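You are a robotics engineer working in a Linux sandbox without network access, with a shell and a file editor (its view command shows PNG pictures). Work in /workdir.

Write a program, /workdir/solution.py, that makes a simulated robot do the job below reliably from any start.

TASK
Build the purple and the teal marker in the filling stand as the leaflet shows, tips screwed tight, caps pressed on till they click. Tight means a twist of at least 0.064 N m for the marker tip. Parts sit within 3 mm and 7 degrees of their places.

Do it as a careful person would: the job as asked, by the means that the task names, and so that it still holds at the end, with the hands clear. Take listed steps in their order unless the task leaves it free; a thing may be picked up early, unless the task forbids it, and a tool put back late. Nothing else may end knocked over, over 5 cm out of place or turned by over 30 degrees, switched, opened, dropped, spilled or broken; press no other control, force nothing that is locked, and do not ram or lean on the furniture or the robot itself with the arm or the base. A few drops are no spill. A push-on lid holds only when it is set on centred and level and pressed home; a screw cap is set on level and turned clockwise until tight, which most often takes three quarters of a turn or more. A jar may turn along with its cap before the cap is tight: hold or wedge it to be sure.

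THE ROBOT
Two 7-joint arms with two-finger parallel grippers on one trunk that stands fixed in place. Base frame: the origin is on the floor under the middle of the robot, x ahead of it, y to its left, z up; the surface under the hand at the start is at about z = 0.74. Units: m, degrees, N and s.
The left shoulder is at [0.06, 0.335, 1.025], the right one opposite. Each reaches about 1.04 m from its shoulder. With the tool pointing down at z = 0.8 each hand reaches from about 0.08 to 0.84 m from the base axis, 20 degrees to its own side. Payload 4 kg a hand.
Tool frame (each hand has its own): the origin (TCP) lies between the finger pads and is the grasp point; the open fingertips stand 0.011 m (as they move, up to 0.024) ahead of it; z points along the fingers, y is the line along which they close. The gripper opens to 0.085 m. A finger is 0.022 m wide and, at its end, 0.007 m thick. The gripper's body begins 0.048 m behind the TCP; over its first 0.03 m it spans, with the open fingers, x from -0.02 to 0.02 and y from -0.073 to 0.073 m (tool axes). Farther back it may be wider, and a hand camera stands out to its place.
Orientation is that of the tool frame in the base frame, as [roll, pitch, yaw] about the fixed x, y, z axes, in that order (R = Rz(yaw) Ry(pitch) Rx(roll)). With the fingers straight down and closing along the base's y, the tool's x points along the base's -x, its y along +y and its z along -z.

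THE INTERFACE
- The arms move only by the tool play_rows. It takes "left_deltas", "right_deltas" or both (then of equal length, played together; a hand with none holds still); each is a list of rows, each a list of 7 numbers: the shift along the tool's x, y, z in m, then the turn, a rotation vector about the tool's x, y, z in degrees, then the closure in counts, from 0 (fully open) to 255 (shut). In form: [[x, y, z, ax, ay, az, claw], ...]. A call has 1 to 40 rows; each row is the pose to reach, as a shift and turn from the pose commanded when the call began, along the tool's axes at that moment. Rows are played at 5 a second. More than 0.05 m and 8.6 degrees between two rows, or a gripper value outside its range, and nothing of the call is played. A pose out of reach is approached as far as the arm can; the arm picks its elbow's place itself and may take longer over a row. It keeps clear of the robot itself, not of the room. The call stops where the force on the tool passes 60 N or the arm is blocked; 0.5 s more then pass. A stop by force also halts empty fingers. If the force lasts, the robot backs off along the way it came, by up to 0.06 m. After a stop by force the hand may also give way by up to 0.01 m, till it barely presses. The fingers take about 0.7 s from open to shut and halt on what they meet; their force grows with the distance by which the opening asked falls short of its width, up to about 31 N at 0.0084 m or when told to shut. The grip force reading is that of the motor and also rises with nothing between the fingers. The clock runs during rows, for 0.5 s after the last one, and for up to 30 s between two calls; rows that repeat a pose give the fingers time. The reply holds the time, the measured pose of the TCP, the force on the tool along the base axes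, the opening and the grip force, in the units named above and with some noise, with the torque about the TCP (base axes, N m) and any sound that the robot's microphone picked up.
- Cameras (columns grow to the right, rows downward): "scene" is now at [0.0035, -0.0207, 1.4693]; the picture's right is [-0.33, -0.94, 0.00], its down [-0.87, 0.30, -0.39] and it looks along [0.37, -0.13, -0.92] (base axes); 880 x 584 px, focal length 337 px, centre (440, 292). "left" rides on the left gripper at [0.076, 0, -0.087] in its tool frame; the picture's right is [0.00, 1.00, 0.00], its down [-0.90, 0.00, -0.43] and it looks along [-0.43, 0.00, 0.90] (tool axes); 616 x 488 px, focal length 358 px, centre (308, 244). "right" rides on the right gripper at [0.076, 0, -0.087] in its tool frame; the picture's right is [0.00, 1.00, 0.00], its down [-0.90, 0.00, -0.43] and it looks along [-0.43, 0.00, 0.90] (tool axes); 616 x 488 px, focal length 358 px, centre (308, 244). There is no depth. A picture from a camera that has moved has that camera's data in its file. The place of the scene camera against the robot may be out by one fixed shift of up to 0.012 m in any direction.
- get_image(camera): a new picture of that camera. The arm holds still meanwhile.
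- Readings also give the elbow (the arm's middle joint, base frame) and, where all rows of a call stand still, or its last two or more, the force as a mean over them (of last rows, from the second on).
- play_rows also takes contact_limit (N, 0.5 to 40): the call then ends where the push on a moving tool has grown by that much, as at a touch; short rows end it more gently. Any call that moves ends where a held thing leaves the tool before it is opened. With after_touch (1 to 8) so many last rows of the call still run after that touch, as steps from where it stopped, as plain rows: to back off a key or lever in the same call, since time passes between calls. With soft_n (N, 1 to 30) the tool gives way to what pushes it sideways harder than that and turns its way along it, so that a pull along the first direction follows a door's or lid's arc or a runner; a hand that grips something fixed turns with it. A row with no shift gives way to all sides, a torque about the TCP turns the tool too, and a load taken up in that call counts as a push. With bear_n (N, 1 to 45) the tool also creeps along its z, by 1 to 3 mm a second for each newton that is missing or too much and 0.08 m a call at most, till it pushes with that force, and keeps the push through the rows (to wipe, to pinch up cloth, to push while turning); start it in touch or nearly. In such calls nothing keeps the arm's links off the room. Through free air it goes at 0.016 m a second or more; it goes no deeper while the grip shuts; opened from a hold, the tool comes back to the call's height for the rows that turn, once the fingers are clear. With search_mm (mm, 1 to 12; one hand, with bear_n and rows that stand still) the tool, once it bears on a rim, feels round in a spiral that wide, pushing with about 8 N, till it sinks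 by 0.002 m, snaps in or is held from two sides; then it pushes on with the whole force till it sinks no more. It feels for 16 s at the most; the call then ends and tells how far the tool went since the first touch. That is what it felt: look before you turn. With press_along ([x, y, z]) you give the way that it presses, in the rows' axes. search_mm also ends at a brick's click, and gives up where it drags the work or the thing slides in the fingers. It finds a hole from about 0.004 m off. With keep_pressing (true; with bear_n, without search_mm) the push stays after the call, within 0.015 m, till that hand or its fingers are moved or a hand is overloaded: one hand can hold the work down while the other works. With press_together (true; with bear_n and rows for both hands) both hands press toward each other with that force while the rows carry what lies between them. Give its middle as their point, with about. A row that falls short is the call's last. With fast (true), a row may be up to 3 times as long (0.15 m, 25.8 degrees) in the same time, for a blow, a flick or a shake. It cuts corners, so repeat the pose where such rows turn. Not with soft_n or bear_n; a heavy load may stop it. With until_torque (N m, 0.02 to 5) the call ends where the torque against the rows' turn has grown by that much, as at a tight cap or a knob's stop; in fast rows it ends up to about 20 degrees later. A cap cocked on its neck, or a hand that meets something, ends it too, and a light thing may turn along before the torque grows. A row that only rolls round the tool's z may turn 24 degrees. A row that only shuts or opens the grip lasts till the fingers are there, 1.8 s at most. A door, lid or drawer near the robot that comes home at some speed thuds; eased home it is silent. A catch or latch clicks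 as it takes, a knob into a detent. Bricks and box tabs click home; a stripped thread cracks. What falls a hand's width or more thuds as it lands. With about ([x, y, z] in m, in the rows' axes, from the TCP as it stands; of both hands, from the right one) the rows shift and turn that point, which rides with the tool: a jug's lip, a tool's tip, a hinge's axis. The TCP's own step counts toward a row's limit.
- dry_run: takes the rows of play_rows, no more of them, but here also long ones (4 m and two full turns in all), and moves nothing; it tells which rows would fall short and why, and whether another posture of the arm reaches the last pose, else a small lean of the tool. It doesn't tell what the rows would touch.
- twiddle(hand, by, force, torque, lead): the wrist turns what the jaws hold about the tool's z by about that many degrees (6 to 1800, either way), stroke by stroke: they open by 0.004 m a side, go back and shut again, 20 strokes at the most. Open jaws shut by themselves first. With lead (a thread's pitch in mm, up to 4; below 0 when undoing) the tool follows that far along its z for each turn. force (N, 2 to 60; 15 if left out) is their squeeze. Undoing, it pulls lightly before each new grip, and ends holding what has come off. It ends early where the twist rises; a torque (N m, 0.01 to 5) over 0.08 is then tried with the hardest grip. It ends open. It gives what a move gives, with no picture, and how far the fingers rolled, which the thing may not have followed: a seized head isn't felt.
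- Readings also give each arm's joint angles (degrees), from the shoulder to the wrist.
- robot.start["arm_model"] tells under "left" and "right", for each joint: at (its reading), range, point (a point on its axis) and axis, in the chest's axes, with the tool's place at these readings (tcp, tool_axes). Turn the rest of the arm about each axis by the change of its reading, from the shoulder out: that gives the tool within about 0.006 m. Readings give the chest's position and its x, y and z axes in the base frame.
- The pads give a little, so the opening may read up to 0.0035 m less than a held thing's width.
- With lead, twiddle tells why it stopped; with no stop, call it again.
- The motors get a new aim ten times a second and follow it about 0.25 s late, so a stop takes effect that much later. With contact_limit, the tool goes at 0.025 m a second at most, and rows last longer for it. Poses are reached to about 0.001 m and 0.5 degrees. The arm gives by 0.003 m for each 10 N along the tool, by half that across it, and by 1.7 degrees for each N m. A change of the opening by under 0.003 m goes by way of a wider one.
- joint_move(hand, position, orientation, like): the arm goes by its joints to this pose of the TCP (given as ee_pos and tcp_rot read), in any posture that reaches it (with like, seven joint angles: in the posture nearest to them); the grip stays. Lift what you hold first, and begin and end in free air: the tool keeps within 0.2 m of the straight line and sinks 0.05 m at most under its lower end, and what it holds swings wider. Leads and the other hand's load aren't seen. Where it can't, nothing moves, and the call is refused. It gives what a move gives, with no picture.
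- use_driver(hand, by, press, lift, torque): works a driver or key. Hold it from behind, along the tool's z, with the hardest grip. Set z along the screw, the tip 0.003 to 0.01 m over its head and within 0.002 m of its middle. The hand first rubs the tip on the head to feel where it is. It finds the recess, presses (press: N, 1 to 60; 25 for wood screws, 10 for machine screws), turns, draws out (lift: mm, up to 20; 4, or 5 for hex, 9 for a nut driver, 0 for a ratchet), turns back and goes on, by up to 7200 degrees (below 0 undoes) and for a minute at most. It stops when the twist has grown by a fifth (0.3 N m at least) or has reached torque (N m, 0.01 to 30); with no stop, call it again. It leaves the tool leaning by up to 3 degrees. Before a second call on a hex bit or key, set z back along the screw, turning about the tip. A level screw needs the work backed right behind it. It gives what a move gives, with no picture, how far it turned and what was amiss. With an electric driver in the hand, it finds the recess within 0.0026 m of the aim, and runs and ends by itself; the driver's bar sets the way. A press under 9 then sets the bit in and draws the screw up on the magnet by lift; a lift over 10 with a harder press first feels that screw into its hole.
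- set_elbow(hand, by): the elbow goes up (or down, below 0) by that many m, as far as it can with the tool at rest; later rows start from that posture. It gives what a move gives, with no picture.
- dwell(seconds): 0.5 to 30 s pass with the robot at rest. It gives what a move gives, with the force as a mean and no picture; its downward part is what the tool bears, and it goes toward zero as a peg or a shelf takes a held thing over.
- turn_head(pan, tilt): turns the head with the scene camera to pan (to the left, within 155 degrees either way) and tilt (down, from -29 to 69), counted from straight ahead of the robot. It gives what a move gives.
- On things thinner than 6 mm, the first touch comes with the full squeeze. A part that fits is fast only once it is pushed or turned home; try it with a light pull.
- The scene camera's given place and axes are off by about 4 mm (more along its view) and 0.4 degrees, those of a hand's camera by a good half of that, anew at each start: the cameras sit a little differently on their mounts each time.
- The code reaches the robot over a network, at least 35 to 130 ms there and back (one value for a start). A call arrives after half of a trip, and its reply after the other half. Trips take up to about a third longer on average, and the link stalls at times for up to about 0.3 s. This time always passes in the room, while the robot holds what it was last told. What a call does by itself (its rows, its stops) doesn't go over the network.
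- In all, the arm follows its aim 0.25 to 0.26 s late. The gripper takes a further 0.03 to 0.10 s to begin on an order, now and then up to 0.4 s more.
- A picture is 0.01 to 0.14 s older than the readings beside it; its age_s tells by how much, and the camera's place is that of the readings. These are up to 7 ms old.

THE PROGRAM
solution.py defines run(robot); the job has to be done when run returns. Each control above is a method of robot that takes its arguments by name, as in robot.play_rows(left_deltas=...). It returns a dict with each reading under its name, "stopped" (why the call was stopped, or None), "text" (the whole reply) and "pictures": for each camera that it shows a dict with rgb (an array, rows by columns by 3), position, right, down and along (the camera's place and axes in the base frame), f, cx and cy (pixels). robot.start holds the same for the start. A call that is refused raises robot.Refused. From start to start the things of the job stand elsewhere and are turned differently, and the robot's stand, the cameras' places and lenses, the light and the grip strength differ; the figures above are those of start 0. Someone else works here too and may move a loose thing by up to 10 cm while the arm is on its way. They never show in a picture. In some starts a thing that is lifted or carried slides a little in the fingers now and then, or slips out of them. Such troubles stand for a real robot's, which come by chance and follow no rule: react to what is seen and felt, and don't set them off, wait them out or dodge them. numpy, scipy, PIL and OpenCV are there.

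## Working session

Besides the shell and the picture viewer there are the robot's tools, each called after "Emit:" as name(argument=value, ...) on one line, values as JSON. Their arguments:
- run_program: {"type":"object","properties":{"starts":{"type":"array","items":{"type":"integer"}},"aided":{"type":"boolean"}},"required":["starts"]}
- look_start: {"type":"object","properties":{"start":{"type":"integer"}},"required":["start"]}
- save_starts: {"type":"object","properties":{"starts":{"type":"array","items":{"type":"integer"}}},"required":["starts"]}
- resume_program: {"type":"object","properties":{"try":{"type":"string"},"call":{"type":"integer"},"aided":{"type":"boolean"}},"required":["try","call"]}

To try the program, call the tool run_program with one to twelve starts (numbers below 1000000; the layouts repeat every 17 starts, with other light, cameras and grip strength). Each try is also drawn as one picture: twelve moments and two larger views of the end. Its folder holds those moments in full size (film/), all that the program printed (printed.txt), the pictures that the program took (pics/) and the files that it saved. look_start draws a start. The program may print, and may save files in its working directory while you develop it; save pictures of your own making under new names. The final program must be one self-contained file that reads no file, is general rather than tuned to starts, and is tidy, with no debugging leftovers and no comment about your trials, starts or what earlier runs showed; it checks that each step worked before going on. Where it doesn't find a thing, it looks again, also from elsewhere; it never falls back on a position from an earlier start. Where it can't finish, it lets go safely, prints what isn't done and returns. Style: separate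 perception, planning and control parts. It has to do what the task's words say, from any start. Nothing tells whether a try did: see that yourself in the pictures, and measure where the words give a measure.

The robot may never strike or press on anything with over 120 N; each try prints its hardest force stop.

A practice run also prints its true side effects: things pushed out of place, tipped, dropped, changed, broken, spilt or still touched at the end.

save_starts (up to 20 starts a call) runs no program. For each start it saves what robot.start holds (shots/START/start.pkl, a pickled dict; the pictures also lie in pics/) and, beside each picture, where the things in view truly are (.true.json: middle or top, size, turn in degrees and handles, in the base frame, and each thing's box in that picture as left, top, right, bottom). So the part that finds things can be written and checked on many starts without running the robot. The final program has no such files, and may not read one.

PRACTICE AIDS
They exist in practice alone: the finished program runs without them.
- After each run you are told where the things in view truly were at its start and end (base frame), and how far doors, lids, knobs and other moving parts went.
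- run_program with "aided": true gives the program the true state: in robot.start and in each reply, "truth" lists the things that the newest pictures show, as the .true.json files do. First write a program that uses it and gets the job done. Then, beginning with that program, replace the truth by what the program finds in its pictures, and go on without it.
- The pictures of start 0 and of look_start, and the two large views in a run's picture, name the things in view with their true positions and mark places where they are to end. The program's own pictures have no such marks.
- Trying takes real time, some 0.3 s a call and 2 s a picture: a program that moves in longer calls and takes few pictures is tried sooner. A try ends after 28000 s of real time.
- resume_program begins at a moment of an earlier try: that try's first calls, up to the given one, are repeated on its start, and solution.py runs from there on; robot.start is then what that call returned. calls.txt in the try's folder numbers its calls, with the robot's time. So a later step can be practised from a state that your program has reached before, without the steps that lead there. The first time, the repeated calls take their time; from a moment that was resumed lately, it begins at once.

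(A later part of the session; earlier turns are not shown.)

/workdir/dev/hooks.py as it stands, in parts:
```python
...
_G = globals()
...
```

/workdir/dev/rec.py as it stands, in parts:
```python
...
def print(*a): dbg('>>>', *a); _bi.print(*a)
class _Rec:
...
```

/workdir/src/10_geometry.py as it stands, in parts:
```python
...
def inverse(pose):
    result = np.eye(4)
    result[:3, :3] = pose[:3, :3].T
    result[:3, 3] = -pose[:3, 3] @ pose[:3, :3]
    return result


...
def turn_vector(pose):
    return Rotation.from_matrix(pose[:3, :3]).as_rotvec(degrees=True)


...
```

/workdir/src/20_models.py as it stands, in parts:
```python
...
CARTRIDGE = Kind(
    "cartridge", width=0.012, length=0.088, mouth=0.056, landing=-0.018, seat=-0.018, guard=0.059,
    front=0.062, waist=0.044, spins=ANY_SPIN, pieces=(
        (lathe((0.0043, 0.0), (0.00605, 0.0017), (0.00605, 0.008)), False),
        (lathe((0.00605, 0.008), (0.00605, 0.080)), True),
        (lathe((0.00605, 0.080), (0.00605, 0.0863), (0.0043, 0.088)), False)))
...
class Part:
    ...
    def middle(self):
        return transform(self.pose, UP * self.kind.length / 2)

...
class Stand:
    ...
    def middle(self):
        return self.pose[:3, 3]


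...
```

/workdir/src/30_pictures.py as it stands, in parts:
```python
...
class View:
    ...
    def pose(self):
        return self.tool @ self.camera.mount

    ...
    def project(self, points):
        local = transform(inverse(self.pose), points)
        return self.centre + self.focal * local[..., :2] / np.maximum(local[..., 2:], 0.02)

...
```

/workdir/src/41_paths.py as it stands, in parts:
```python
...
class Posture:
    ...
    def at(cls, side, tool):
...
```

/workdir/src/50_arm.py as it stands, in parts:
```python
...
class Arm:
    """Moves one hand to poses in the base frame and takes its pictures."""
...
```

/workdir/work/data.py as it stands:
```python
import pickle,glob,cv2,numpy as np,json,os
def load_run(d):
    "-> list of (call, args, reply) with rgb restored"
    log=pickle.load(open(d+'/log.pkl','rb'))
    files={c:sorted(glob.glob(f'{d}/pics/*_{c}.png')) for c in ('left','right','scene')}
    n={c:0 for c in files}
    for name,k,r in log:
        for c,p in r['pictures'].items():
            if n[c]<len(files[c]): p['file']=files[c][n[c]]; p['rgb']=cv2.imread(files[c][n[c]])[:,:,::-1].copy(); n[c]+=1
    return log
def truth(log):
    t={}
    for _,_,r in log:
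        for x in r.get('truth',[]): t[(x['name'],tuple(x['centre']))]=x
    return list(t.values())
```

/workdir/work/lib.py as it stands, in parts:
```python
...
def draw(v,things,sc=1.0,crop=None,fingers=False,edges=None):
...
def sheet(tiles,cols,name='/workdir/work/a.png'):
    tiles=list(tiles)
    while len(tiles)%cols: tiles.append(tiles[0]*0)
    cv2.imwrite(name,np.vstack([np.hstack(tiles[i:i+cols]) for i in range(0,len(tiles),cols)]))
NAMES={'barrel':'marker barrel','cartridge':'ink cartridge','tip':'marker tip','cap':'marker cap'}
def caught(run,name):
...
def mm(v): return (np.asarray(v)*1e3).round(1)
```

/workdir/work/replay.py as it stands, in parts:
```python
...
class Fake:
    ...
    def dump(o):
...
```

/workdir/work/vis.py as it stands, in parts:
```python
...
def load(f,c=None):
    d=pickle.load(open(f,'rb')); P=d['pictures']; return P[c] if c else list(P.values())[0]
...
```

Emit:
run_program(starts=[2,3,4,5,6,7], aided=true)

```text
start 2: the program ran to its end; ended at 760 s after 308 calls; force stops 0; side effects: none; picture: runs/016_start2/film.png
truly, at the start (base frame, m): filling stand middle [0.504, 0.04, 0.759], turned -6.0 degrees; marker barrel middle [0.526, -0.044, 0.751], turned -81.0 degrees; ink cartridge middle [0.681, 0.06, 0.79], turned -88.0 degrees; marker barrel middle [0.46, -0.121, 0.751], turned -82.0 degrees; ink cartridge middle [0.679, 0.116, 0.79], turned -88.0 degrees; marker tip middle [0.656, -0.111, 0.767], turned -176.0 degrees; marker cap middle [0.639, -0.239, 0.756], turned -171.0 degrees; marker tip middle [0.571, -0.143, 0.767], turned -4.0 degrees; marker cap middle [0.647, -0.042, 0.756], turned -36.0 degrees; communion board middle [0.55, 0.295, 0.752], turned -90.0 degrees;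 communion cup middle [0.68, 0.185, 0.759], turned -90.0 degrees; cartridge block middle [0.68, 0.088, 0.754], turned -88.0 degrees; communion cup middle [0.675, 0.25, 0.759], turned -90.0 degrees; communion cup middle [0.68, 0.315, 0.759], turned -90.0 degrees
truly, at the end (base frame, m): filling stand middle [0.504, 0.04, 0.759], turned -6.0 degrees; marker barrel middle [0.464, 0.045, 0.791], turned -6.0 degrees; ink cartridge middle [0.464, 0.044, 0.804], turned -159.0 degrees; marker barrel middle [0.544, 0.036, 0.791], turned -6.0 degrees; ink cartridge middle [0.544, 0.036, 0.804], turned -75.0 degrees; marker tip middle [0.464, 0.045, 0.852], turned -167.0 degrees; marker cap middle [0.464, 0.045, 0.869], turned -132.0 degrees; marker tip middle [0.544, 0.036, 0.852], turned 4.0 degrees; marker cap middle [0.544, 0.036, 0.869], turned -73.0 degrees; communion board middle [0.55, 0.295, 0.752], turned -90.0 degrees; flask cap middle [0.515, 0.485, 0.748], turned 90.0 degrees
teal cartridge: it does not go in
Both markers are built.

start 3: the program ran to its end; ended at 754 s after 348 calls; force stops 0; side effects: none; picture: runs/016_start3/film.png
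truly, at the start (base frame, m): filling stand middle [0.516, 0.06, 0.759], turned -58.0 degrees; marker barrel middle [0.635, -0.074, 0.751], turned -83.0 degrees; ink cartridge middle [0.686, 0.054, 0.79], turned -69.0 degrees; marker barrel middle [0.609, -0.159, 0.751], turned -123.0 degrees; ink cartridge middle [0.666, 0.106, 0.79], turned -69.0 degrees; marker tip middle [0.449, -0.096, 0.767], turned -88.0 degrees; marker cap middle [0.765, -0.093, 0.756], turned 100.0 degrees; marker tip middle [0.56, -0.067, 0.767], turned 158.0 degrees; marker cap middle [0.659, -0.251, 0.756], turned 55.0 degrees; communion board middle [0.6, 0.295, 0.752], turned -90.0 degrees; cartridge block middle [0.676, 0.08, 0.754], turned -69.0 degrees; communion cup middle [0.725, 0.25, 0.759], turned -90.0 degrees; communion cup middle [0.73, 0.185, 0.759], turned -90.0 degrees; communion cup middle [0.73, 0.315, 0.759], turned -90.0 degrees; communion cup middle [0.725, 0.38, 0.759], turned -90.0 degrees; flask cap middle [0.565, 0.485, 0.748], turned 90.0 degrees
truly, at the end (base frame, m): filling stand middle [0.516, 0.061, 0.759], turned -59.0 degrees; marker barrel middle [0.495, 0.095, 0.791], turned -59.0 degrees; ink cartridge middle [0.686, 0.054, 0.79], turned -68.0 degrees; marker barrel middle [0.537, 0.027, 0.791], turned 32.0 degrees; marker tip middle [0.449, -0.096, 0.767], turned -88.0 degrees; marker cap middle [0.765, -0.093, 0.756], turned 100.0 degrees; marker tip middle [0.537, 0.027, 0.852], turned 129.0 degrees; marker cap middle [0.544, -0.177, 0.756], turned -30.0 degrees
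purple barrel: it slipped out of the fingers
purple cartridge: it is not where it was
purple cartridge: it is not where it was
purple cartridge: it is not where it was
purple cartridge: it is not where it was
teal cap: the stand is not where it was
teal cap: the stand is not where it was
teal cap: the stand is not where it was
teal cap: the stand is not where it was
Not done: purple cartridge, purple tip, purple cap, teal cap.

start 4: the program ran to its end; ended at 765 s after 320 calls; force stops 0; side effects: none; picture: runs/016_start4/film.png
truly, at the start (base frame, m): filling stand middle [0.51, 0.057, 0.759], turned -102.0 degrees; marker barrel middle [0.467, -0.067, 0.751], turned -92.0 degrees; ink cartridge middle [0.634, -0.051, 0.79], turned -93.0 degrees; marker barrel middle [0.557, -0.121, 0.751], turned -109.0 degrees; ink cartridge middle [0.637, 0.004, 0.79], turned -93.0 degrees; marker tip middle [0.674, -0.218, 0.767], turned -133.0 degrees; marker cap middle [0.365, -0.103, 0.756], turned -14.0 degrees; marker tip middle [0.546, -0.181, 0.767], turned 73.0 degrees; marker cap middle [0.714, -0.061, 0.756], turned 129.0 degrees; communion board middle [0.55, 0.295, 0.752], turned -90.0 degrees; cartridge block middle [0.635, -0.024, 0.754], turned -93.0 degrees; communion cup middle [0.675, 0.25, 0.759], turned -90.0 degrees; communion cup middle [0.68, 0.185, 0.759], turned -90.0 degrees; communion cup middle [0.68, 0.315, 0.759], turned -90.0 degrees
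truly, at the end (base frame, m): filling stand middle [0.51, 0.057, 0.759], turned -102.0 degrees; marker barrel middle [0.519, 0.096, 0.791], turned -102.0 degrees; ink cartridge middle [0.518, 0.095, 0.804], turned 28.0 degrees; marker barrel middle [0.501, 0.017, 0.791], turned -12.0 degrees; marker tip middle [0.519, 0.096, 0.852], turned 11.0 degrees; marker cap middle [0.519, 0.096, 0.869], turned 122.0 degrees; marker tip middle [0.501, 0.017, 0.852], turned -148.0 degrees; marker cap middle [0.501, 0.017, 0.869], turned -145.0 degrees; communion board middle [0.55, 0.295, 0.752], turned -90.0 degrees; flask cap middle [0.515, 0.485, 0.748], turned 90.0 degrees
teal barrel: the fingers met something on the way down
teal tip: it does not go in
Both markers are built.

start 5: the program ran to its end; ended at 486 s after 231 calls; force stops 0; side effects: none; picture: runs/016_start5/film.png
truly, at the start (base frame, m): filling stand middle [0.53, 0.051, 0.759], turned 102.0 degrees; marker barrel middle [0.532, -0.06, 0.751], turned -94.0 degrees; ink cartridge middle [0.637, -0.026, 0.79], turned -89.0 degrees; marker barrel middle [0.637, -0.147, 0.751], turned -83.0 degrees; ink cartridge middle [0.636, 0.03, 0.79], turned -89.0 degrees; marker tip middle [0.678, 0.135, 0.767], turned -54.0 degrees; marker cap middle [0.709, -0.007, 0.756], turned 38.0 degrees; marker tip middle [0.502, -0.123, 0.767], turned -35.0 degrees; marker cap middle [0.496, -0.176, 0.756], turned 10.0 degrees; communion board middle [0.55, 0.295, 0.752], turned -90.0 degrees; cartridge block middle [0.636, 0.002, 0.754], turned -89.0 degrees; communion cup middle [0.68, 0.185, 0.759], turned -90.0 degrees; communion cup middle [0.675, 0.25, 0.759], turned -90.0 degrees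; communion cup middle [0.68, 0.315, 0.759], turned -90.0 degrees; communion cup middle [0.675, 0.38, 0.759], turned -90.0 degrees; flask cap middle [0.515, 0.485, 0.748], turned 90.0 degrees
truly, at the end (base frame, m): filling stand middle [0.53, 0.051, 0.759], turned 102.0 degrees; marker barrel middle [0.538, 0.011, 0.791], turned 12.0 degrees; ink cartridge middle [0.637, -0.026, 0.79], turned -89.0 degrees; marker barrel middle [0.377, -0.118, 0.751], turned -180.0 degrees; ink cartridge middle [0.636, 0.03, 0.79], turned -89.0 degrees; marker tip middle [0.678, 0.135, 0.767], turned -54.0 degrees; marker cap middle [0.709, -0.007, 0.756], turned 38.0 degrees; marker tip middle [0.502, -0.123, 0.767], turned -35.0 degrees; marker cap middle [0.496, -0.176, 0.756], turned 10.0 degrees; communion board middle [0.55, 0.295, 0.752], turned -90.0 degrees; flask cap middle [0.515, 0.485, 0.748], turned 90.0 degrees
teal barrel: the stand is not where it was
teal barrel: the stand is not where it was
teal barrel: it slipped out of the fingers
teal barrel: the stand is not where it was
purple barrel: it is not on its marker
purple barrel: the right arm stopped short (stopped in row 18 (right hand): the arm was blocked (upper arm on something outside); the commanded pose is now the measured one)
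purple barrel: the right arm stopped short (None)
purple barrel: the right arm stopped short (stopped in row 6 (right hand): the arm was blocked (upper arm on something outside); the commanded pose is now the measured one)
Not done: purple barrel, teal barrel, purple cartridge, teal cartridge, purple tip, teal tip, purple cap, teal cap.

start 6: the program ran to its end; ended at 726 s after 302 calls; force stops 0; side effects: none; picture: runs/016_start6/film.png
truly, at the start (base frame, m): filling stand middle [0.511, 0.05, 0.759], turned 1.0 degrees; marker barrel middle [0.586, -0.081, 0.751], turned -95.0 degrees; ink cartridge middle [0.688, 0.059, 0.79], turned -79.0 degrees; marker barrel middle [0.552, -0.028, 0.751], turned -90.0 degrees; ink cartridge middle [0.678, 0.114, 0.79], turned -79.0 degrees; marker tip middle [0.69, -0.031, 0.767], turned -174.0 degrees; marker cap middle [0.561, -0.125, 0.756], turned -9.0 degrees; marker tip middle [0.784, -0.04, 0.767], turned 2.0 degrees; marker cap middle [0.637, -0.186, 0.756], turned -40.0 degrees; communion board middle [0.6, 0.295, 0.752], turned -90.0 degrees; cartridge block middle [0.683, 0.086, 0.754], turned -79.0 degrees; communion cup middle [0.725, 0.25, 0.759], turned -90.0 degrees; communion cup middle [0.73, 0.185, 0.759], turned -90.0 degrees; communion cup middle [0.73, 0.315, 0.759], turned -90.0 degrees; communion cup middle [0.725, 0.38, 0.759], turned -90.0 degrees; flask cap middle [0.565, 0.485, 0.748], turned 90.0 degrees
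truly, at the end (base frame, m): filling stand middle [0.511, 0.05, 0.759], turned 0.0 degrees; marker barrel middle [0.471, 0.05, 0.791], turned -1.0 degrees; marker barrel middle [0.551, 0.05, 0.791], turned 0.0 degrees; ink cartridge middle [0.551, 0.05, 0.804], turned -71.0 degrees; marker tip middle [0.471, 0.05, 0.852], turned 171.0 degrees; marker cap middle [0.471, 0.05, 0.869], turned 5.0 degrees; marker tip middle [0.551, 0.05, 0.852], turned -24.0 degrees; marker cap middle [0.551, 0.05, 0.869], turned -41.0 degrees
teal barrel: there is no room for the hand
teal barrel: there is no room for the hand
Both markers are built.

start 7: the program ran to its end; ended at 721 s after 306 calls; force stops 0; side effects: none; picture: runs/016_start7/film.png
truly, at the start (base frame, m): filling stand middle [0.567, 0.068, 0.759], turned -94.0 degrees; marker barrel middle [0.442, 0.0, 0.751], turned -56.0 degrees; ink cartridge middle [0.667, -0.007, 0.79], turned -97.0 degrees; marker barrel middle [0.502, -0.156, 0.751], turned -106.0 degrees; ink cartridge middle [0.674, 0.049, 0.79], turned -97.0 degrees; marker tip middle [0.592, -0.196, 0.767], turned -39.0 degrees; marker cap middle [0.47, 0.102, 0.756], turned 18.0 degrees; marker tip middle [0.587, -0.069, 0.767], turned -84.0 degrees; marker cap middle [0.413, -0.131, 0.756], turned -24.0 degrees; communion board middle [0.55, 0.295, 0.752], turned -90.0 degrees; communion cup middle [0.675, 0.25, 0.759], turned -90.0 degrees; communion cup middle [0.68, 0.315, 0.759], turned -90.0 degrees; communion cup middle [0.68, 0.185, 0.759], turned -90.0 degrees; communion cup middle [0.675, 0.38, 0.759], turned -90.0 degrees; flask cap middle [0.515, 0.485, 0.748], turned 90.0 degrees; juice flask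 middle [0.605, 0.485, 0.779], turned -90.0 degrees
truly, at the end (base frame, m): filling stand middle [0.567, 0.069, 0.759], turned -94.0 degrees; marker barrel middle [0.57, 0.108, 0.791], turned -94.0 degrees; ink cartridge middle [0.57, 0.108, 0.804], turned -79.0 degrees; marker barrel middle [0.564, 0.028, 0.791], turned -4.0 degrees; ink cartridge middle [0.564, 0.028, 0.804], turned -39.0 degrees; marker tip middle [0.57, 0.108, 0.852], turned 106.0 degrees; marker cap middle [0.57, 0.108, 0.869], turned 132.0 degrees; marker tip middle [0.564, 0.028, 0.852], turned 74.0 degrees; marker cap middle [0.564, 0.028, 0.869], turned 137.0 degrees; communion board middle [0.55, 0.295, 0.752], turned -90.0 degrees; flask cap middle [0.515, 0.485, 0.748], turned 90.0 degrees
purple cap: it is not where it was
Both markers are built.
```

```bash
cd /workdir; cat > work/sm.sh <<'E'
#!/bin/bash
# sm.sh run [width]: decisions and troubles only
grep -vE "^  #[0-9]+ (t=|play_rows|dwell|picture|set_elbow|twiddle)|^  #.*leant" runs/$1/log.txt >/dev/null
awk '/^  #/{ if ($0 ~ /leant|thud|blocked|crack/) print; else last=$1; next} {print last, $0}' /workdir/runs/$1/log.txt | sed -E "s/play_rows //; s/np.float64//g; s/array//g; s/\{'stretch.*//; s/ +/ /g; s/\([0-9.]+s\) //; s/[()']//g; s/\[ /[/g; s/ ,/,/g; s/, / /g; s/; the commanded pose is now the measured one//g; s/ lying False//" | cut -c1-${2:-170}
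E
chmod +x work/sm.sh; work/sm.sh 016_start5 230; cd work; (python replay.py 016_start5 016_start3 016_start2 016_start4 016_start6 016_start7 > /tmp/replay.log 2>&1 &)
```

```text
#2 == survey purple barrel
#14 * find_stand [529.9 49.9 778. ] 101.1
#23 * calibrate True [529.8 50.6 777.5] [76.5 -0.4 -89.1] 0.35
#23 * find_parts teal cap [496.1 -175.7 756. ] | teal barrel [636.6 -146.7 750. ] lying 7 | purple barrel [532.7 -60.1 750. ] lying -4 | purple cap [708.5 -7.1 756. ] | purple cartridge [636.8 -25.3 789.5] | teal tip [502.7 -123. 
#23 == take cost 13.8 left teal barrel tool [649.3 -145.2 768.1] yaw 7 tilt 20 lean -110 spin None lying True 
#37 * calibrate True [530. 50.7 777.5] [76.8 -0.4 -88.6] 0.25
#41 * track_resting [637.1 -146.9 750. ] moved [0.5 -0.1 0. ] 0.2 TRUE-EST [-0.1 -0.1 1. ] tilt 90/90
#44 * track_resting [637. -146.9 750. ] moved [-0.1 -0. 0. ] 0.1 TRUE-EST [0. -0.1 1. ] tilt 90/90
#47 == lay cost 9.4 left teal barrel tool [369.1 -110.9 768.5] yaw 135 tilt 20 lean -110 spin None lying True 
#50 * track_held foot [58.8 -0.2 -1.3] moved [0.1 -0.2 0.5] [-0. -0.8 -0. ] [0.94 0.99 0.87] TRUE-EST [0.5 -0.4 -1.4] tilt 90/89
#54 == take cost 3.4 right teal barrel tool [366.9 -108.7 767.7] yaw -45 tilt 35 lean 55 spin None lying True 
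#58 * track_resting [379.4 -120.6 750. ] moved [1.2 -0.6 0. ] 0.3 TRUE-EST [-0.4 0.6 1. ] tilt 90/90
#61 * track_resting [379.8 -120.8 750. ] moved [0.5 -0.2 0. ] 0.1 TRUE-EST [-0.8 0.8 1. ] tilt 90/90
#64 == seat cost 1.0 right teal barrel tool [525.4 72.1 806.5] yaw -78 tilt 55 lean 55 spin 180 
#67 * track_held foot [-36.4 0.1 51.9] moved [1.2 0.1 2.9] [-0. 2.3 0. ] [0.61 0.65 0.6 ] TRUE-EST [-0.6 -0.6 -1.5] tilt 0/2
#67 * fit_marker [0. 0. 0.] 0.0 seat [521.7 89.8] [0] [0]
#67 >>> teal barrel: the stand is not where it was
#68 == survey teal barrel
#81 * find_stand [529.8 50.6 777.5] 101.9
#81 * find_parts teal cap [496.1 -175.5 756. ] | purple barrel [532.9 -60.1 750. ] lying -4 | purple cap [708.6 -7.1 756. ] | purple cartridge [636.9 -25.2 789.5] | teal cartridge [635.9 30.6 789.5] | purple tip [678.4 136. 767. ]
#81 == seat cost 0.9 right teal barrel tool [525.3 71.2 808. ] yaw -78 tilt 52 lean 52 spin 180 
#85 * track_held foot [-42.8 0. 55. ] moved [-6.4 -0.1 3.1] [0.1 -3.8 0. ] [0.57 0.6 0.58] TRUE-EST [2. -0.2 -2.4] tilt 3/4
#85 == seat cost 1.0 right teal barrel tool [525.9 68.3 813.7] yaw -78 tilt 56 lean 56 spin 180 
#87 * track_held foot [-42.9 -0.1 54.9] moved [-0. -0.1 -0. ] [0. -0. 0.] [0.68 0.68 0.56] TRUE-EST [2.2 -0.1 -2.7] tilt 0/0
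#87 * fit_marker [0. 0. 0.] 0.0 seat [521.5 89.7] [0] [0]
#87 >>> teal barrel: the stand is not where it was
#88 == survey teal barrel
 #95 t=213.2 r 11 [0.5886 -0.2401 1.0297] [179.8 -25.6 0.0] F [0.0 -0.2 -0.2] w 0.0001 J [38 17 33 98 -8 43 -3] E [0.16 -0.26 1.43] [heard: thud]
#96 >>> teal barrel: it slipped out of the fingers
#98 == survey teal barrel
#111 * find_stand [529.6 50.6 777.5] 101.9
#111 * find_parts teal cap [496.1 -175.8 756. ] | teal barrel [723.5 -251.9 750. ] lying -166 | purple barrel [532.7 -60.2 750. ] lying -4 | purple cap [708.4 -7. 756. ] | purple cartridge [636.7 -25.2 789.5] | purple tip [678.3 1
#111 == take cost 10.4 right teal barrel tool [705. -256.6 765.8] yaw -166 tilt 0 lean -90 spin None lying True 
#113 * track_resting [722.9 -251.5 750. ] moved [-0.6 0.4 0. ] 0.6 TRUE-EST [0.1 -0.5 1. ] tilt 90/90
#116 * track_resting [723.1 -252. 750. ] moved [0.3 -0.5 0. ] 0.2 TRUE-EST [-0.1 -0. 1. ] tilt 90/90
#121 == lay cost 8.8 right teal barrel tool [364.8 -106.6 765.3] yaw 135 tilt 0 lean -90 spin None lying True 
#123 * track_held foot [61.7 0.1 17.4] moved [-0.2 0.1 2.2] [-0. -1.6 0.1] [0.75 0.78 0.69] TRUE-EST [1. 0.2 -1.2] tilt 90/88
#128 == take cost 1.9 right teal barrel tool [366.9 -108.7 767.7] yaw -45 tilt 35 lean 55 spin None lying True 
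#131 * track_resting [378.8 -121.5 750. ] moved [0.6 -1.5 0. ] 0.2 TRUE-EST [-0.8 0.5 1. ] tilt 90/90
#134 * track_resting [378.8 -121.5 750. ] moved [0. -0.1 0. ] 0.1 TRUE-EST [-0.8 0.5 1. ] tilt 90/90
#137 == seat cost 1.0 right teal barrel tool [525.1 72.1 806.8] yaw -78 tilt 55 lean 55 spin 180 
#140 * track_held foot [-38.1 0.1 53. ] moved [-0. 0.1 4. ] [-0.1 2. -0. ] [0.46 0.6 0.59] TRUE-EST [-0.4 0.3 -1. ] tilt 0/2
#140 * fit_marker [0. 0. 0.] 0.0 seat [521.4 89.8] [0] [0]
#140 >>> teal barrel: the stand is not where it was
#141 == lay cost 0.0 right teal barrel tool [378.1 -100.7 769.2] yaw -90 tilt 37 lean 53 spin None lying True 
#143 * track_held foot [-38.3 0.1 52.5] moved [-0.3 -0.1 -0.5] [0. -0.5 -0. ] [0.68 0.7 0.6 ] TRUE-EST [-0.1 -0.1 -0.9] tilt 92/90
#148 == survey purple barrel
#161 * find_stand [529.8 50.6 777.5] 101.9
#161 * find_parts teal cap [496.2 -175.8 756. ] | teal barrel [377.3 -118.3 750. ] lying 90 | purple barrel [532.8 -60.2 750. ] lying -4 | purple cap [708.8 -7.3 756. ] | purple cartridge [636.9 -25.6 789.5] | teal tip [502.8 -123
#161 == take cost 16.7 right purple barrel tool [551.8 -61.5 765.8] yaw 176 tilt 0 lean 90 spin None lying True 
#163 * track_resting [531.6 -60.5 750. ] moved [-1.2 -0.3 0. ] 0.1 TRUE-EST [0.4 0.5 1. ] tilt 90/90
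#166 * track_resting [531.9 -60.6 750. ] moved [0.3 -0.1 0. ] 0.0 TRUE-EST [0.1 0.6 1. ] tilt 90/90
#169 == lay cost 9.8 right purple barrel tool [392.1 26. 765.9] yaw 135 tilt 0 lean 90 spin None lying True 
#171 * track_held foot [-63. 0.2 16.8] moved [-0.4 0.2 0.5] [0. -0. -0.1] [0.83 0.84 0.74] TRUE-EST [1.3 0. -1. ] tilt 90/90
#175 == take cost 3.7 right purple barrel tool [389.5 28.7 767.7] yaw 135 tilt 35 lean 55 spin None lying True 
#177 * track_resting [377.5 39. 750. ] moved [-0.7 -1. 0. ] 0.3 TRUE-EST [0.5 -0. 1. ] tilt 90/90
#180 * track_resting [377.4 39.2 750. ] moved [-0.1 0.1 0. ] 0.0 TRUE-EST [0.6 -0.2 1. ] tilt 90/90
#183 == seat cost 2.9 right purple barrel tool [541.8 -6. 806.9] yaw -78 tilt 55 lean 55 spin 180 
#188 * track_held foot [-37. 0.1 50.6] moved [1.4 0.1 1.9] [-0.1 2.4 -0. ] [0.63 0.63 0.73] TRUE-EST [0.3 -0.5 -1.9] tilt 0/2
#188 * fit_marker [-0.4 0.3 0. ] 0.59 seat [537.3 11.7] [39] [40]
#191 * track_held foot [-36.8 0.1 50.5] moved [0.1 0. -0.1] [-0. 0.1 -0. ] [0.67 0.67 0.71] TRUE-EST [0.5 0.5 -1.5] tilt 3/0
#191 * fit_marker [0.6 -0.4 0. ] 0.82 seat [538.4 11.5] [33 44] [40 57]
#192 -- insert goal [542.1 -5.7 807.5] off [0.4 -0.1 32.9]
#193 -- inserted off [-0.7 2. 0.3]
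#195 == inspect purple barrel
#200 * fit_marker [0. -0.3 0. ] 0.32 seat [538.6 11. ] [127 179] [271 254]
#200 * measure_top None
#200 >>> purple barrel: it is not on its marker
#202 == survey purple barrel
#215 * find_stand [529.6 50.8 777.5] 102.0
#215 * find_parts teal cap [496.1 -175.4 756. ] | teal barrel [376.9 -117.9 750. ] lying 90 | purple cap [708.5 -6.5 756. ] | purple cartridge [636.7 -24.9 789.5] | teal tip [502.6 -122.7 767. ] | teal cartridge [635.7 31.1 789.5]
 #216 t=456.1 r 19 [0.2893 -0.2872 1.1404] [178.0 -24.8 1.3] F [-0.4 2.3 -0.9] w 0.0851 J [76 -34 17 114 32 87 -59] E [0.01 -0.55 1.38] stopped in row 18 right hand: the arm was blocked upper arm on something outside [the right up
#215 >>> purple barrel: the right arm stopped short stopped in row 18 right hand: the arm was blocked upper arm on something outside
 #217 t=457.1 r 2 [0.2877 -0.2875 1.1402] [177.9 -24.8 1.4] F [-0.7 1.1 -0.2] w 0.0851 J [76 -33 17 114 32 87 -59] E [0.01 -0.55 1.38] [the right upper arm leant on something up to 37 N hardest press of base trunk or arm so far: 7
 #218 t=459.5 r 9 [0.2876 -0.2883 1.2104] [178.0 -24.8 1.4] F [1.0 -0.2 0.4] w 0.0851 J [76 -31 16 100 31 97 -53] E [0.01 -0.54 1.39] [the right upper arm leant on something up to 7 N hardest press of base trunk or arm so far: 76 
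#219 == survey purple barrel
#223 >>> purple barrel: the right arm stopped short None
#225 == survey purple barrel
 #226 t=475.6 r 10 [0.5013 -0.0287 1.0374] [179.4 -25.9 90.4] F [0.5 -0.4 0.0] w 0.0851 J [157 -53 88 85 42 71 27] E [0.37 -0.45 1.28] stopped in row 6 right hand: the arm was blocked upper arm on something outside [the right uppe
#225 >>> purple barrel: the right arm stopped short stopped in row 6 right hand: the arm was blocked upper arm on something outside
 #227 t=476.6 r 2 [0.5016 -0.0291 1.0374] [179.5 -25.9 90.4] F [0.4 -0.1 0.0] w 0.0851 J [157 -53 88 85 42 71 27] E [0.37 -0.45 1.28] [the right upper arm leant on something up to 9 N hardest press of base trunk or arm so far: 76 
 #228 t=478.8 r 8 [0.502 -0.0297 1.1063] [179.5 -25.9 90.2] F [-0.2 0.0 -0.2] w 0.0851 J [159 -48 85 75 38 80 29] E [0.35 -0.43 1.31] [the right upper arm leant on something up to 9 N hardest press of base trunk or arm so far: 76 
#231 >>> Not done: purple barrel teal barrel purple cartridge teal cartridge purple tip teal tip purple cap teal cap.
```

View /workdir/runs/016_start5/film.png

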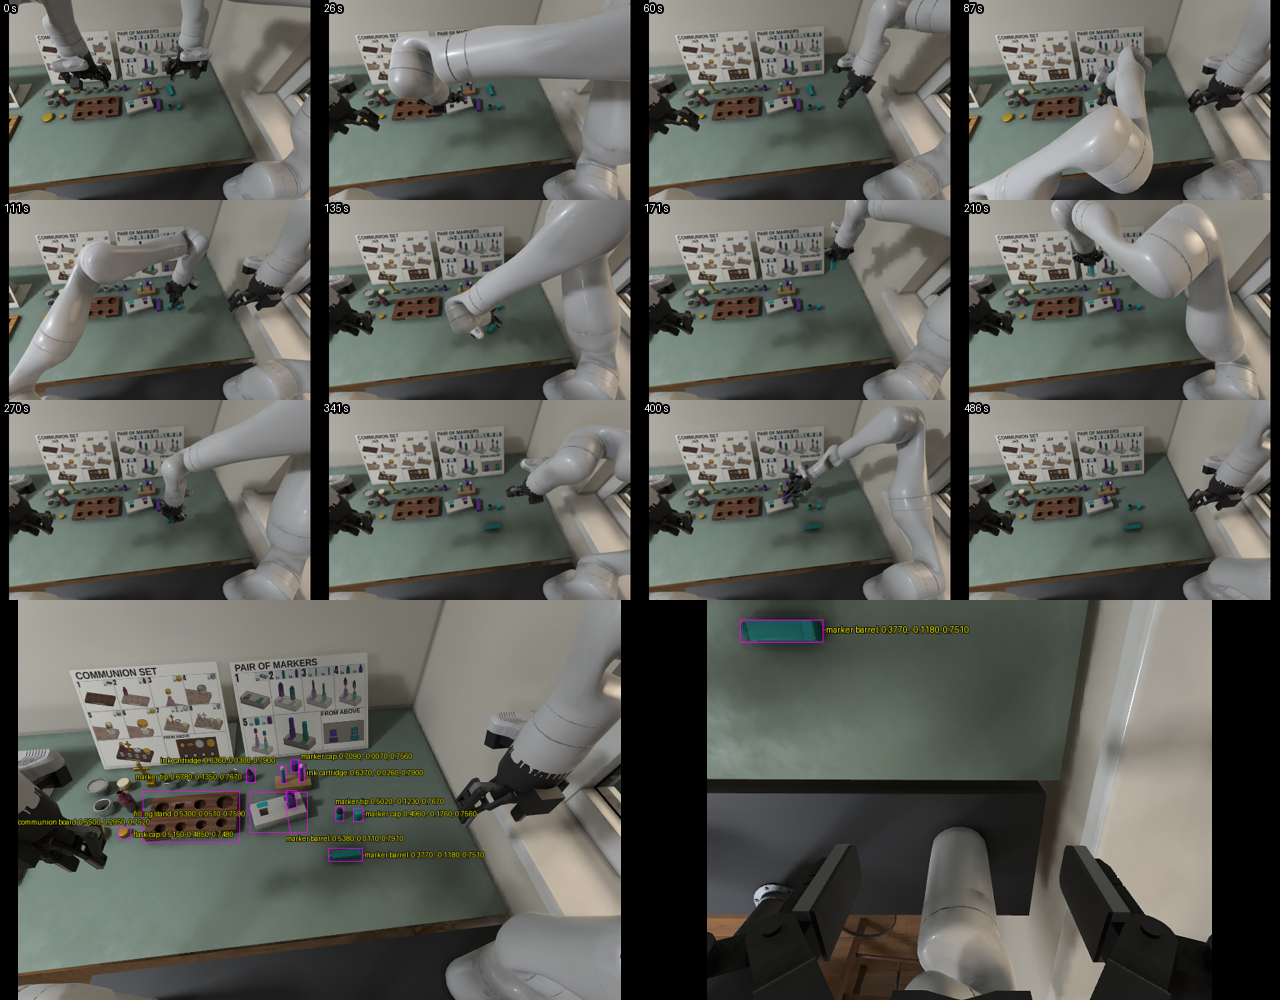

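```bash
cd /workdir; work/sm.sh 016_start3 200 | grep -vE "find_stand|calibrate" | awk '/>>>/{for(i=0;i<3;i++) if(b[(NR+i)%3]!="") print b[(NR+i)%3]; delete b; print; next} {b[NR%3]=$0}'; for s in 2 4 6 7; do echo "--- $s"; work/sm.sh 016_start$s 200 | awk '/>>>|leant/{for(i=0;i<4;i++) if(b[(NR+i)%4]!="") print b[(NR+i)%4]; delete b; print; next} {b[NR%4]=$0}' | head -n -5; done
```

```text
#79 * track_resting [635.1 -74.2 750.3] moved [0.8 0.1 0. ] 0.2 TRUE-EST [-0.1 0.2 0.7] tilt 90/90
#82 == lay cost 10.1 right purple barrel tool [449.2 -221.7 767. ] yaw -135 tilt 0 lean 90 spin None lying True 
 #83 t=158.0 r 10 [0.4494 -0.2221 0.8766] [-179.8 -0.1 44.9] F [0.3 0.0 -1.0] w 0.0 J [18 25 4 109 -3 46 33] E [0.23 -0.28 1.41] stopped in row 10 right hand: the held thing left the tool [heard: thud
#84 >>> purple barrel: it slipped out of the fingers
#154 * measure_top over seat -0.3 TRUE-EST [0.4 -0.2 0.4] tilt 0/0
#154 == take cost 0.1 left purple cartridge tool [683.8 55.4 834.1] yaw 135 tilt 12 lean 12 spin None 
#156 * track_resting None
#156 >>> purple cartridge: it is not where it was
#170 * find_parts purple cap [764.8 -93.5 756.3] | teal cap [658.2 -251.5 756.3] | purple cartridge [686.4 53.1 789.8] | teal cartridge [666.2 105.3 789.8] | teal tip [559.4 -67.7 767.3] | purple tip 
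#170 == take cost 0.1 left purple cartridge tool [684.6 54.9 834.1] yaw 135 tilt 12 lean 12 spin None 
#172 * track_resting None
#172 >>> purple cartridge: it is not where it was
#186 * find_parts teal cap [657.9 -251.5 756.3] | purple cap [764.7 -93.7 756.3] | purple cartridge [686.4 52.8 789.8] | teal cartridge [665.9 105.1 789.8] | teal tip [559.5 -67.9 767.3] | purple tip 
#186 == take cost 0.1 left purple cartridge tool [684.6 54.6 834.1] yaw 135 tilt 12 lean 12 spin None 
#188 * track_resting None
#188 >>> purple cartridge: it is not where it was
#202 * find_parts teal cap [658.1 -251.4 756.3] | purple cap [764.6 -93.2 756.3] | purple cartridge [685.9 53.3 789.8] | teal cartridge [666. 105.6 789.8] | teal tip [559.3 -67.7 767.3] | purple tip [
#202 == take cost 0.1 left purple cartridge tool [684.1 55.1 834.1] yaw 135 tilt 12 lean 12 spin None 
#204 * track_resting None
#204 >>> purple cartridge: it is not where it was
#287 == seat cost 0.1 left teal cap tool [530.2 24.3 885.5] yaw -164 tilt 35 lean 35 spin 255 
#289 * track_held foot [-13.5 -0.3 31.7] moved [-0.1 -0.3 0.1] [-0. 0.4 -0. ] [0.91 0.97 0.9 ] TRUE-EST [0.3 0. -0.5] tilt 0/1
#289 * fit_marker [0.2 0.4 0. ] 0.05 seat [537.3 26.7] [5] [5]
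#289 >>> teal cap: the stand is not where it was
#303 == seat cost 0.1 left teal cap tool [530.4 23.9 885.7] yaw -164 tilt 35 lean 35 spin 255 
#305 * track_held foot [-13.1 -0.3 29.1] moved [0.4 0. -2.6] [0. -0.1 0. ] [0.45 0.98 0.85] TRUE-EST [0.6 0.5 -1.1] tilt 3/0
#305 * fit_marker [-0.3 -0.2 0. ] 0.24 seat [536.9 26.1] [1] [1]
#305 >>> teal cap: the stand is not where it was
#319 == seat cost 0.1 left teal cap tool [531.7 24.1 883.3] yaw -164 tilt 35 lean 35 spin 255 
#321 * track_held foot [-13. -0.3 25.7] moved [0.1 -0. -3.4] [-0. -0.1 0. ] [0.26 0.95 0.92] TRUE-EST [-0.6 0.7 -1.6] tilt 7/0
#321 * fit_marker [0. 0. 0.] 0.0 seat [537.3 26.1] [0] [0]
#321 >>> teal cap: the stand is not where it was
#335 == seat cost 0.1 left teal cap tool [533.4 24.4 880.5] yaw -164 tilt 35 lean 35 spin 255 
#337 * track_held foot [-13.1 -0.4 25.7] moved [-0.1 -0. 0. ] [-0. 0. -0.] [1.01 1.01 0.89] TRUE-EST [-0.6 0.1 -1.5] tilt 7/0
#337 * fit_marker [0. 0. 0.] 0.0 seat [537.2 25.9] [0] [0]
#337 >>> teal cap: the stand is not where it was
#338 == lay cost 0.0 left teal cap tool [542.5 -176.1 768.5] yaw 75 tilt 35 lean 35 spin None 
#341 * track_held foot [-13. -0.4 25.6] moved [0.1 0. -0.2] [0. -0. 0.] [0.98 0.98 0.71] TRUE-EST [-0.5 0.3 -1.5] tilt 7/0
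#348 >>> Not done: purple cartridge purple tip purple cap teal cap.
--- 2
#142 * track_held foot [45.2 -0.5 80.3] moved [0. -0.1 0.5] [0.1 0.8 -0.1] [0.7 0.68 0.85] TRUE-EST [3.6 0.1 -6.5] tilt 5/1
#142 * fit_marker [-0.1 -0.1 0. ] 0.1 seat [544.2 34.7] [229 289] [363 438]
#143 -- insert goal [547.1 16.4 862.5] off [-0.1 -0.3 64.1]
#148 -- inserted off [1.9 0.5 58.7]
#148 >>> teal cartridge: it does not go in
--- 4
#70 * fit_marker [-0.9 -0. 0. ] 0.03 seat [518.7 96. ] [174 113] [236 184]
#70 * measure_top over seat 0.4 TRUE-EST [0.3 0. 0.1] tilt 0/0
#70 == take cost 13.1 right teal barrel tool [527.7 -110.6 768.1] yaw -19 tilt 20 lean -110 spin None lying True 
#73 * track_resting [557.8 -121. 750. ] moved [0.7 -0.1 0. ] 0.1 TRUE-EST [-0.8 0. 1. ] tilt 90/90
#75 >>> teal barrel: the fingers met something on the way down
#215 * track_held foot [-0.7 -0.1 30.7] moved [-0. 0. 0.] [-0.1 0. 0. ] [0.72 0.72 0.83] TRUE-EST [2.3 0.2 -1.6] tilt 1/0
#215 * fit_marker [0.4 0.4 0. ] 0.01 seat [501.8 18.8] [230 285] [439 456]
#219 -- insert goal [502.2 20. 860.1] off [0.7 -0.8 7. ]
#222 -- inserted off [-0.8 1.1 2.3]
#222 >>> teal tip: it does not go in
--- 6
#59 -- inserted off [0.4 -0.8 0.9]
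#61 == inspect purple barrel
#66 * fit_marker [0. -0.7 0. ] 0.15 seat [471.5 48.9] [217 166] [271 208]
#66 * measure_top over seat -0.2 TRUE-EST [-0.5 0.1 0.7] tilt 0/0
#66 >>> teal barrel: there is no room for the hand
#68 == survey teal barrel
#80 * find_stand [511.1 49.5 777.4] 0.6
#80 * find_parts teal cap [636.6 -185.9 755.9] | teal barrel [551.9 -28. 749.9] lying -0 | purple cap [560.7 -125.4 755.9] | teal tip [784. -40.3 766.9] | purple cartridge [688.2 58.4 789.4] | teal ca
#80 >>> teal barrel: there is no room for the hand
--- 7
#231 * measure_top over seat 0.8 TRUE-EST [-0.4 0.3 -0.2] tilt 0/0
#231 == take cost 0.1 right purple cap tool [467.9 102.7 772.6] yaw 150 tilt 12 lean 12 spin None 
#234 * track_resting [469.6 101.5 756.1] moved [-0.5 0.1 0. ] 0.0 TRUE-EST [0.4 0.5 -0.1] tilt 0/0
#237 * track_resting None
#237 >>> purple cap: it is not where it was
```

```bash
cd /workdir/work; cat /tmp/replay.log; cat data.py; cat > t24.py <<'E'
from lib import *
import sys
# true slides in the hand: centre in tool frame against the nominal one at the grasp
for run in sys.argv[1:]:
    log=pickle.load(open(f'/workdir/runs/{run}/log.pkl','rb')); base=None; lastkey=None; lastcall=-9
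    for i,(v,),r in caught(run,'track_held'):
        side='left' if 'left' in log[i][2]['pictures'] else 'right'
        regrasp=any(log[j][2].get(side+'_opening',0)>v.load.kind.width+0.004 for j in range(max(lastcall,0),i))
        if v.load.key!=lastkey or regrasp: base=v.load; new=True
        else: new=False
        lastkey,lastcall=v.load.key,i
        p=base.at(v.tool@base.pose); T=[t for t in log[i][2].get('truth',[]) if t['name']==NAMES[p.kind.name]]
        if not T: continue
        t=min(T,key=lambda t:np.linalg.norm(np.array(t['centre'])-p.middle()))
        d=(np.array(t['centre'])-p.middle())@v.tool[:3,:3]; tl=np.degrees(np.arccos(p.pose[2,2]))
        h=base.pose; lean=np.degrees(np.arctan2(h[0,2],-h[2,2]))
        e=r and (r.middle()-base.middle()); 
        if np.linalg.norm(d)>1.7e-3 or abs(t['tilt']-tl)>2:
            print(run[4:],i,'*' if new else ' ',base.kind.name,'lean %.0f'%lean,'mid',mm(base.middle())[::2],'true',mm(d)[::2],'tilt %d nominal %.0f'%(t['tilt'],tl),'| est',r and mm(e)[::2], r and turn_vector(r.pose@inverse(base.pose))[1].round(1))
E
sleep 120; cat /tmp/replay.log; ls ../runs/016*/caught.pkl
```

```text
import pickle,glob,cv2,numpy as np,json,os
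def load_run(d):
    "-> list of (call, args, reply) with rgb restored"
    log=pickle.load(open(d+'/log.pkl','rb'))
    files={c:sorted(glob.glob(f'{d}/pics/*_{c}.png')) for c in ('left','right','scene')}
    n={c:0 for c in files}
    for name,k,r in log:
        for c,p in r['pictures'].items():
            if n[c]<len(files[c]): p['file']=files[c][n[c]]; p['rgb']=cv2.imread(files[c][n[c]])[:,:,::-1].copy(); n[c]+=1
    return log
def truth(log):
    t={}
    for _,_,r in log:
        for x in r.get('truth',[]): t[(x['name'],tuple(x['centre']))]=x
    return list(t.values())
../runs/016_start3/caught.pkl
../runs/016_start5/caught.pkl
```

```bash
cd /workdir; cat >> dev/hooks.py <<'E'
_got = []; _views = {}; _keep = []
def _dump(o):
    n = type(o).__name__
    if n == 'View': return ('View', _views[id(o)], o.tool, o.opening, _dump(o.load), o.camera.mount.copy(), o.camera.gains, o.camera.edge_bias)
    if n == 'Part': return ('Part', o.kind.name, o.colour, o.pose, o.bare)
    if n == 'Kind': return ('Kind', o.name)
    if n == 'Stand': return ('Stand', o.pose, _dump(list(o.built)))
    if n == 'Scene': return ('Scene', o.table, o.clutter.astype(np.float16), _dump(o.stand), _dump(list(o.loose.values())))
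    if n in ('list', 'tuple', 'dict_values'): return [_dump(x) for x in o]
    if n == 'dict': return [_dump(x) for x in o.values()]
    if n in ('Fit', 'Camera'): return None
    return o
_l0 = Arm.look
def _look(self):
    v = _l0(self); _views[id(v)] = len(REC.log) - 1; return v
Arm.look = _look
def _catch(n):
    f = _G[n]
    def g(*a, **k):
        d = _dump(a); r = f(*a, **k); _got.append((n, len(REC.log) - 1, d, _dump(r))); return r
    _G[n] = g
for _n in ('track_held', 'track_resting', 'fit_marker', 'measure_top', 'find_parts', 'find_stand', 'map_clutter', 'scene_changed'): _catch(_n)
_s0 = _Rec.save
def _save(s): _s0(s); _pk.dump(_got, open('caught.pkl', 'wb'))
_Rec.save = _save
E
sleep 200; ls runs/016*/caught.pkl; cd work; python t24.py 015_start0 015_start1 $(ls ../runs/016*/caught.pkl | cut -d/ -f3)
```

```text
runs/016_start2/caught.pkl
runs/016_start3/caught.pkl
runs/016_start4/caught.pkl
runs/016_start5/caught.pkl
start1 144   cartridge lean 24 mid [-13.7  42.8] true [-1.5 -1.1] tilt 11 nominal 11 | est [-2.1  0.4] -0.4
start1 147   cartridge lean 24 mid [-13.7  42.8] true [-1.4 -1.1] tilt 0 nominal 0 | est [-3.1  2.8] 0.7
start1 272 * cap lean 12 mid [-0.7 16.6] true [ 0.1 -3.4] tilt 0 nominal 0 | est [-0.7 -2.4] 0.2
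start1 274   cap lean 12 mid [-0.7 16.6] true [-0.4 -4.3] tilt 0 nominal 0 | est [-0.5 -2.5] 0.2
start1 313   cap lean 24 mid [-2.3 17.8] true [-0.8 -1.5] tilt 0 nominal 0 | est [-0.9 -0.9] 0.1
start2 165   cartridge lean -35 mid [19.7 40.4] true [-0.1 -0.7] tilt 3 nominal 6 | est [-2.3  4.3] 8.8
start2 167   cartridge lean -35 mid [19.7 40.4] true [ 0.6 -1.3] tilt 6 nominal 9 | est [-2.3  4.3] 8.9
start2 169   cartridge lean -35 mid [19.7 40.4] true [ 0.8 -1.2] tilt 6 nominal 9 | est [-2.3  4.3] 8.9
start3 305   cap lean 35 mid [-3.9 18.1] true [ 0.9 -3.6] tilt 3 nominal 0 | est [ 0.2 -2.5] 0.3
start3 321   cap lean 35 mid [-3.9 18.1] true [-0.2 -7.5] tilt 7 nominal 0 | est [ 0.4 -5.9] 0.3
start3 337   cap lean 35 mid [-3.9 18.1] true [-0.3 -7.4] tilt 7 nominal 0 | est [ 0.2 -5.9] 0.3
start3 341   cap lean 35 mid [-3.9 18.1] true [-0.1 -7.5] tilt 7 nominal 1 | est [ 0.3 -6.1] 0.3
start4 56 * barrel lean -55 mid [ 2.7 23.5] true [1.1 2.2] tilt 0 nominal 0 | est [0.2 2.1] 1.2
start4 59   barrel lean -55 mid [ 2.7 23.5] true [1.4 2. ] tilt 1 nominal 1 | est [0.1 2.2] 1.0
start5 85   barrel lean 55 mid [-2.5 24.1] true [-2.6  4.6] tilt 3 nominal 2 | est [-4.6  7. ] -1.5
start5 87   barrel lean 55 mid [-2.5 24.1] true [-2.4  4.2] tilt 0 nominal 1 | est [-4.6  7. ] -1.5
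start5 140 * barrel lean 55 mid [-2.9 24.2] true [-1.3  1.7] tilt 0 nominal 0 | est [-0.9  2.8] 2.0
start5 143   barrel lean 55 mid [-2.9 24.2] true [-1.   1.6] tilt 92 nominal 92 | est [-1.   2.5] 1.6
```

```bash
cd /workdir/work; ./sm.sh 016_start2 200 | grep -E "^#1[3-7][0-9] .*(held|insert|seat)"; cat > t21.py <<'E'
from lib import *
C=[c for c in caught('016_start2','track_held') if c[1][0].load.kind is CARTRIDGE and c[1][0].load.colour=='teal']
tiles=[];t2=[];t3=[]
base=C[0][1][0].load
for i,(v,),r in [C[0],C[1],C[3]]:
    p=base.at(v.tool@base.pose); q=r.at(v.tool@r.pose)
    c=v.project(p.middle())
    tiles+= [draw(v,[],400,(c,110))]; t2+=[draw(v,[p],400,(c,110))]; t3+=[draw(v,[q],400,(c,110))]
sheet([tiles[0],t2[0],t3[0],tiles[2],t2[2],t3[2]],3)
E
python t21.py
```

```text
#136 == seat cost 0.0 right teal cartridge tool [545.2 28.4 863.2] yaw 99 tilt 35 lean -35 spin 105 
#138 * track_held foot [45. -0.3 79.9] moved [0.1 -0.3 3.4] [0.1 4.9 -0.1] [0.6 0.59 0.81] TRUE-EST [3. -0.6 -6.2] tilt 1/5
#138 == seat cost 0.0 right teal cartridge tool [546.7 19. 862.7] yaw 99 tilt 40 lean -40 spin 105 
#140 * track_held foot [45.2 -0.4 79.8] moved [0.2 -0.1 -0.1] [0.1 0.3 -0.1] [0.73 0.73 0.86] TRUE-EST [2.2 0. -5.6] tilt 5/0
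#140 * fit_marker [-0. -0.2 0. ] 0.03 seat [544.2 35.3] [235] [363]
#142 * track_held foot [45.2 -0.5 80.3] moved [0. -0.1 0.5] [0.1 0.8 -0.1] [0.7 0.68 0.85] TRUE-EST [3.6 0.1 -6.5] tilt 5/1
#142 * fit_marker [-0.1 -0.1 0. ] 0.1 seat [544.2 34.7] [229 289] [363 438]
#143 -- insert goal [547.1 16.4 862.5] off [-0.1 -0.3 64.1]
#148 -- inserted off [1.9 0.5 58.7]
#162 == seat cost 0.0 right teal cartridge tool [547. 16.9 862.5] yaw 99 tilt 41 lean -41 spin 105 
#165 * track_held foot [47.8 0. 76.6] moved [2.6 0.6 -3.7] [-0.3 2.7 0.2] [0.38 0.7 0.87] TRUE-EST [2.2 0.1 -5. ] tilt 3/3
#165 == seat cost 0.0 right teal cartridge tool [547. 17.1 862.1] yaw 99 tilt 44 lean -44 spin 105 
#167 * track_held foot [47.8 0.2 76.5] moved [0.1 0.1 -0.1] [-0.1 0.1 0.1] [0.74 0.73 0.88] TRUE-EST [2.9 0.2 -5.6] tilt 6/0
#167 * fit_marker [0.4 0.2 0. ] 0.31 seat [544.2 35.6] [214] [339]
#169 * track_held foot [47.8 0.2 76.5] moved [-0. 0. 0.] [-0. -0. 0.] [0.74 0.73 0.9 ] TRUE-EST [3.1 0.1 -5.6] tilt 6/0
#169 * fit_marker [0.4 -0.1 0. ] 0.43 seat [544.5 35.1] [198 263] [340 431]
#170 -- insert goal [547.3 16.8 862.1] off [-0.3 -0.6 61.9]
#173 -- inserted off [-0.8 4.5 8.6]
#179 * fit_marker [-0.4 0.1 0. ] 0.08 seat [543.7 35.7] [314 279] [434 398]
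#179 * measure_top over seat -0.3 TRUE-EST [0.3 0.3 0.5] tilt 0/0grep: runs/016_start2/log.txt: No such file or directory
```

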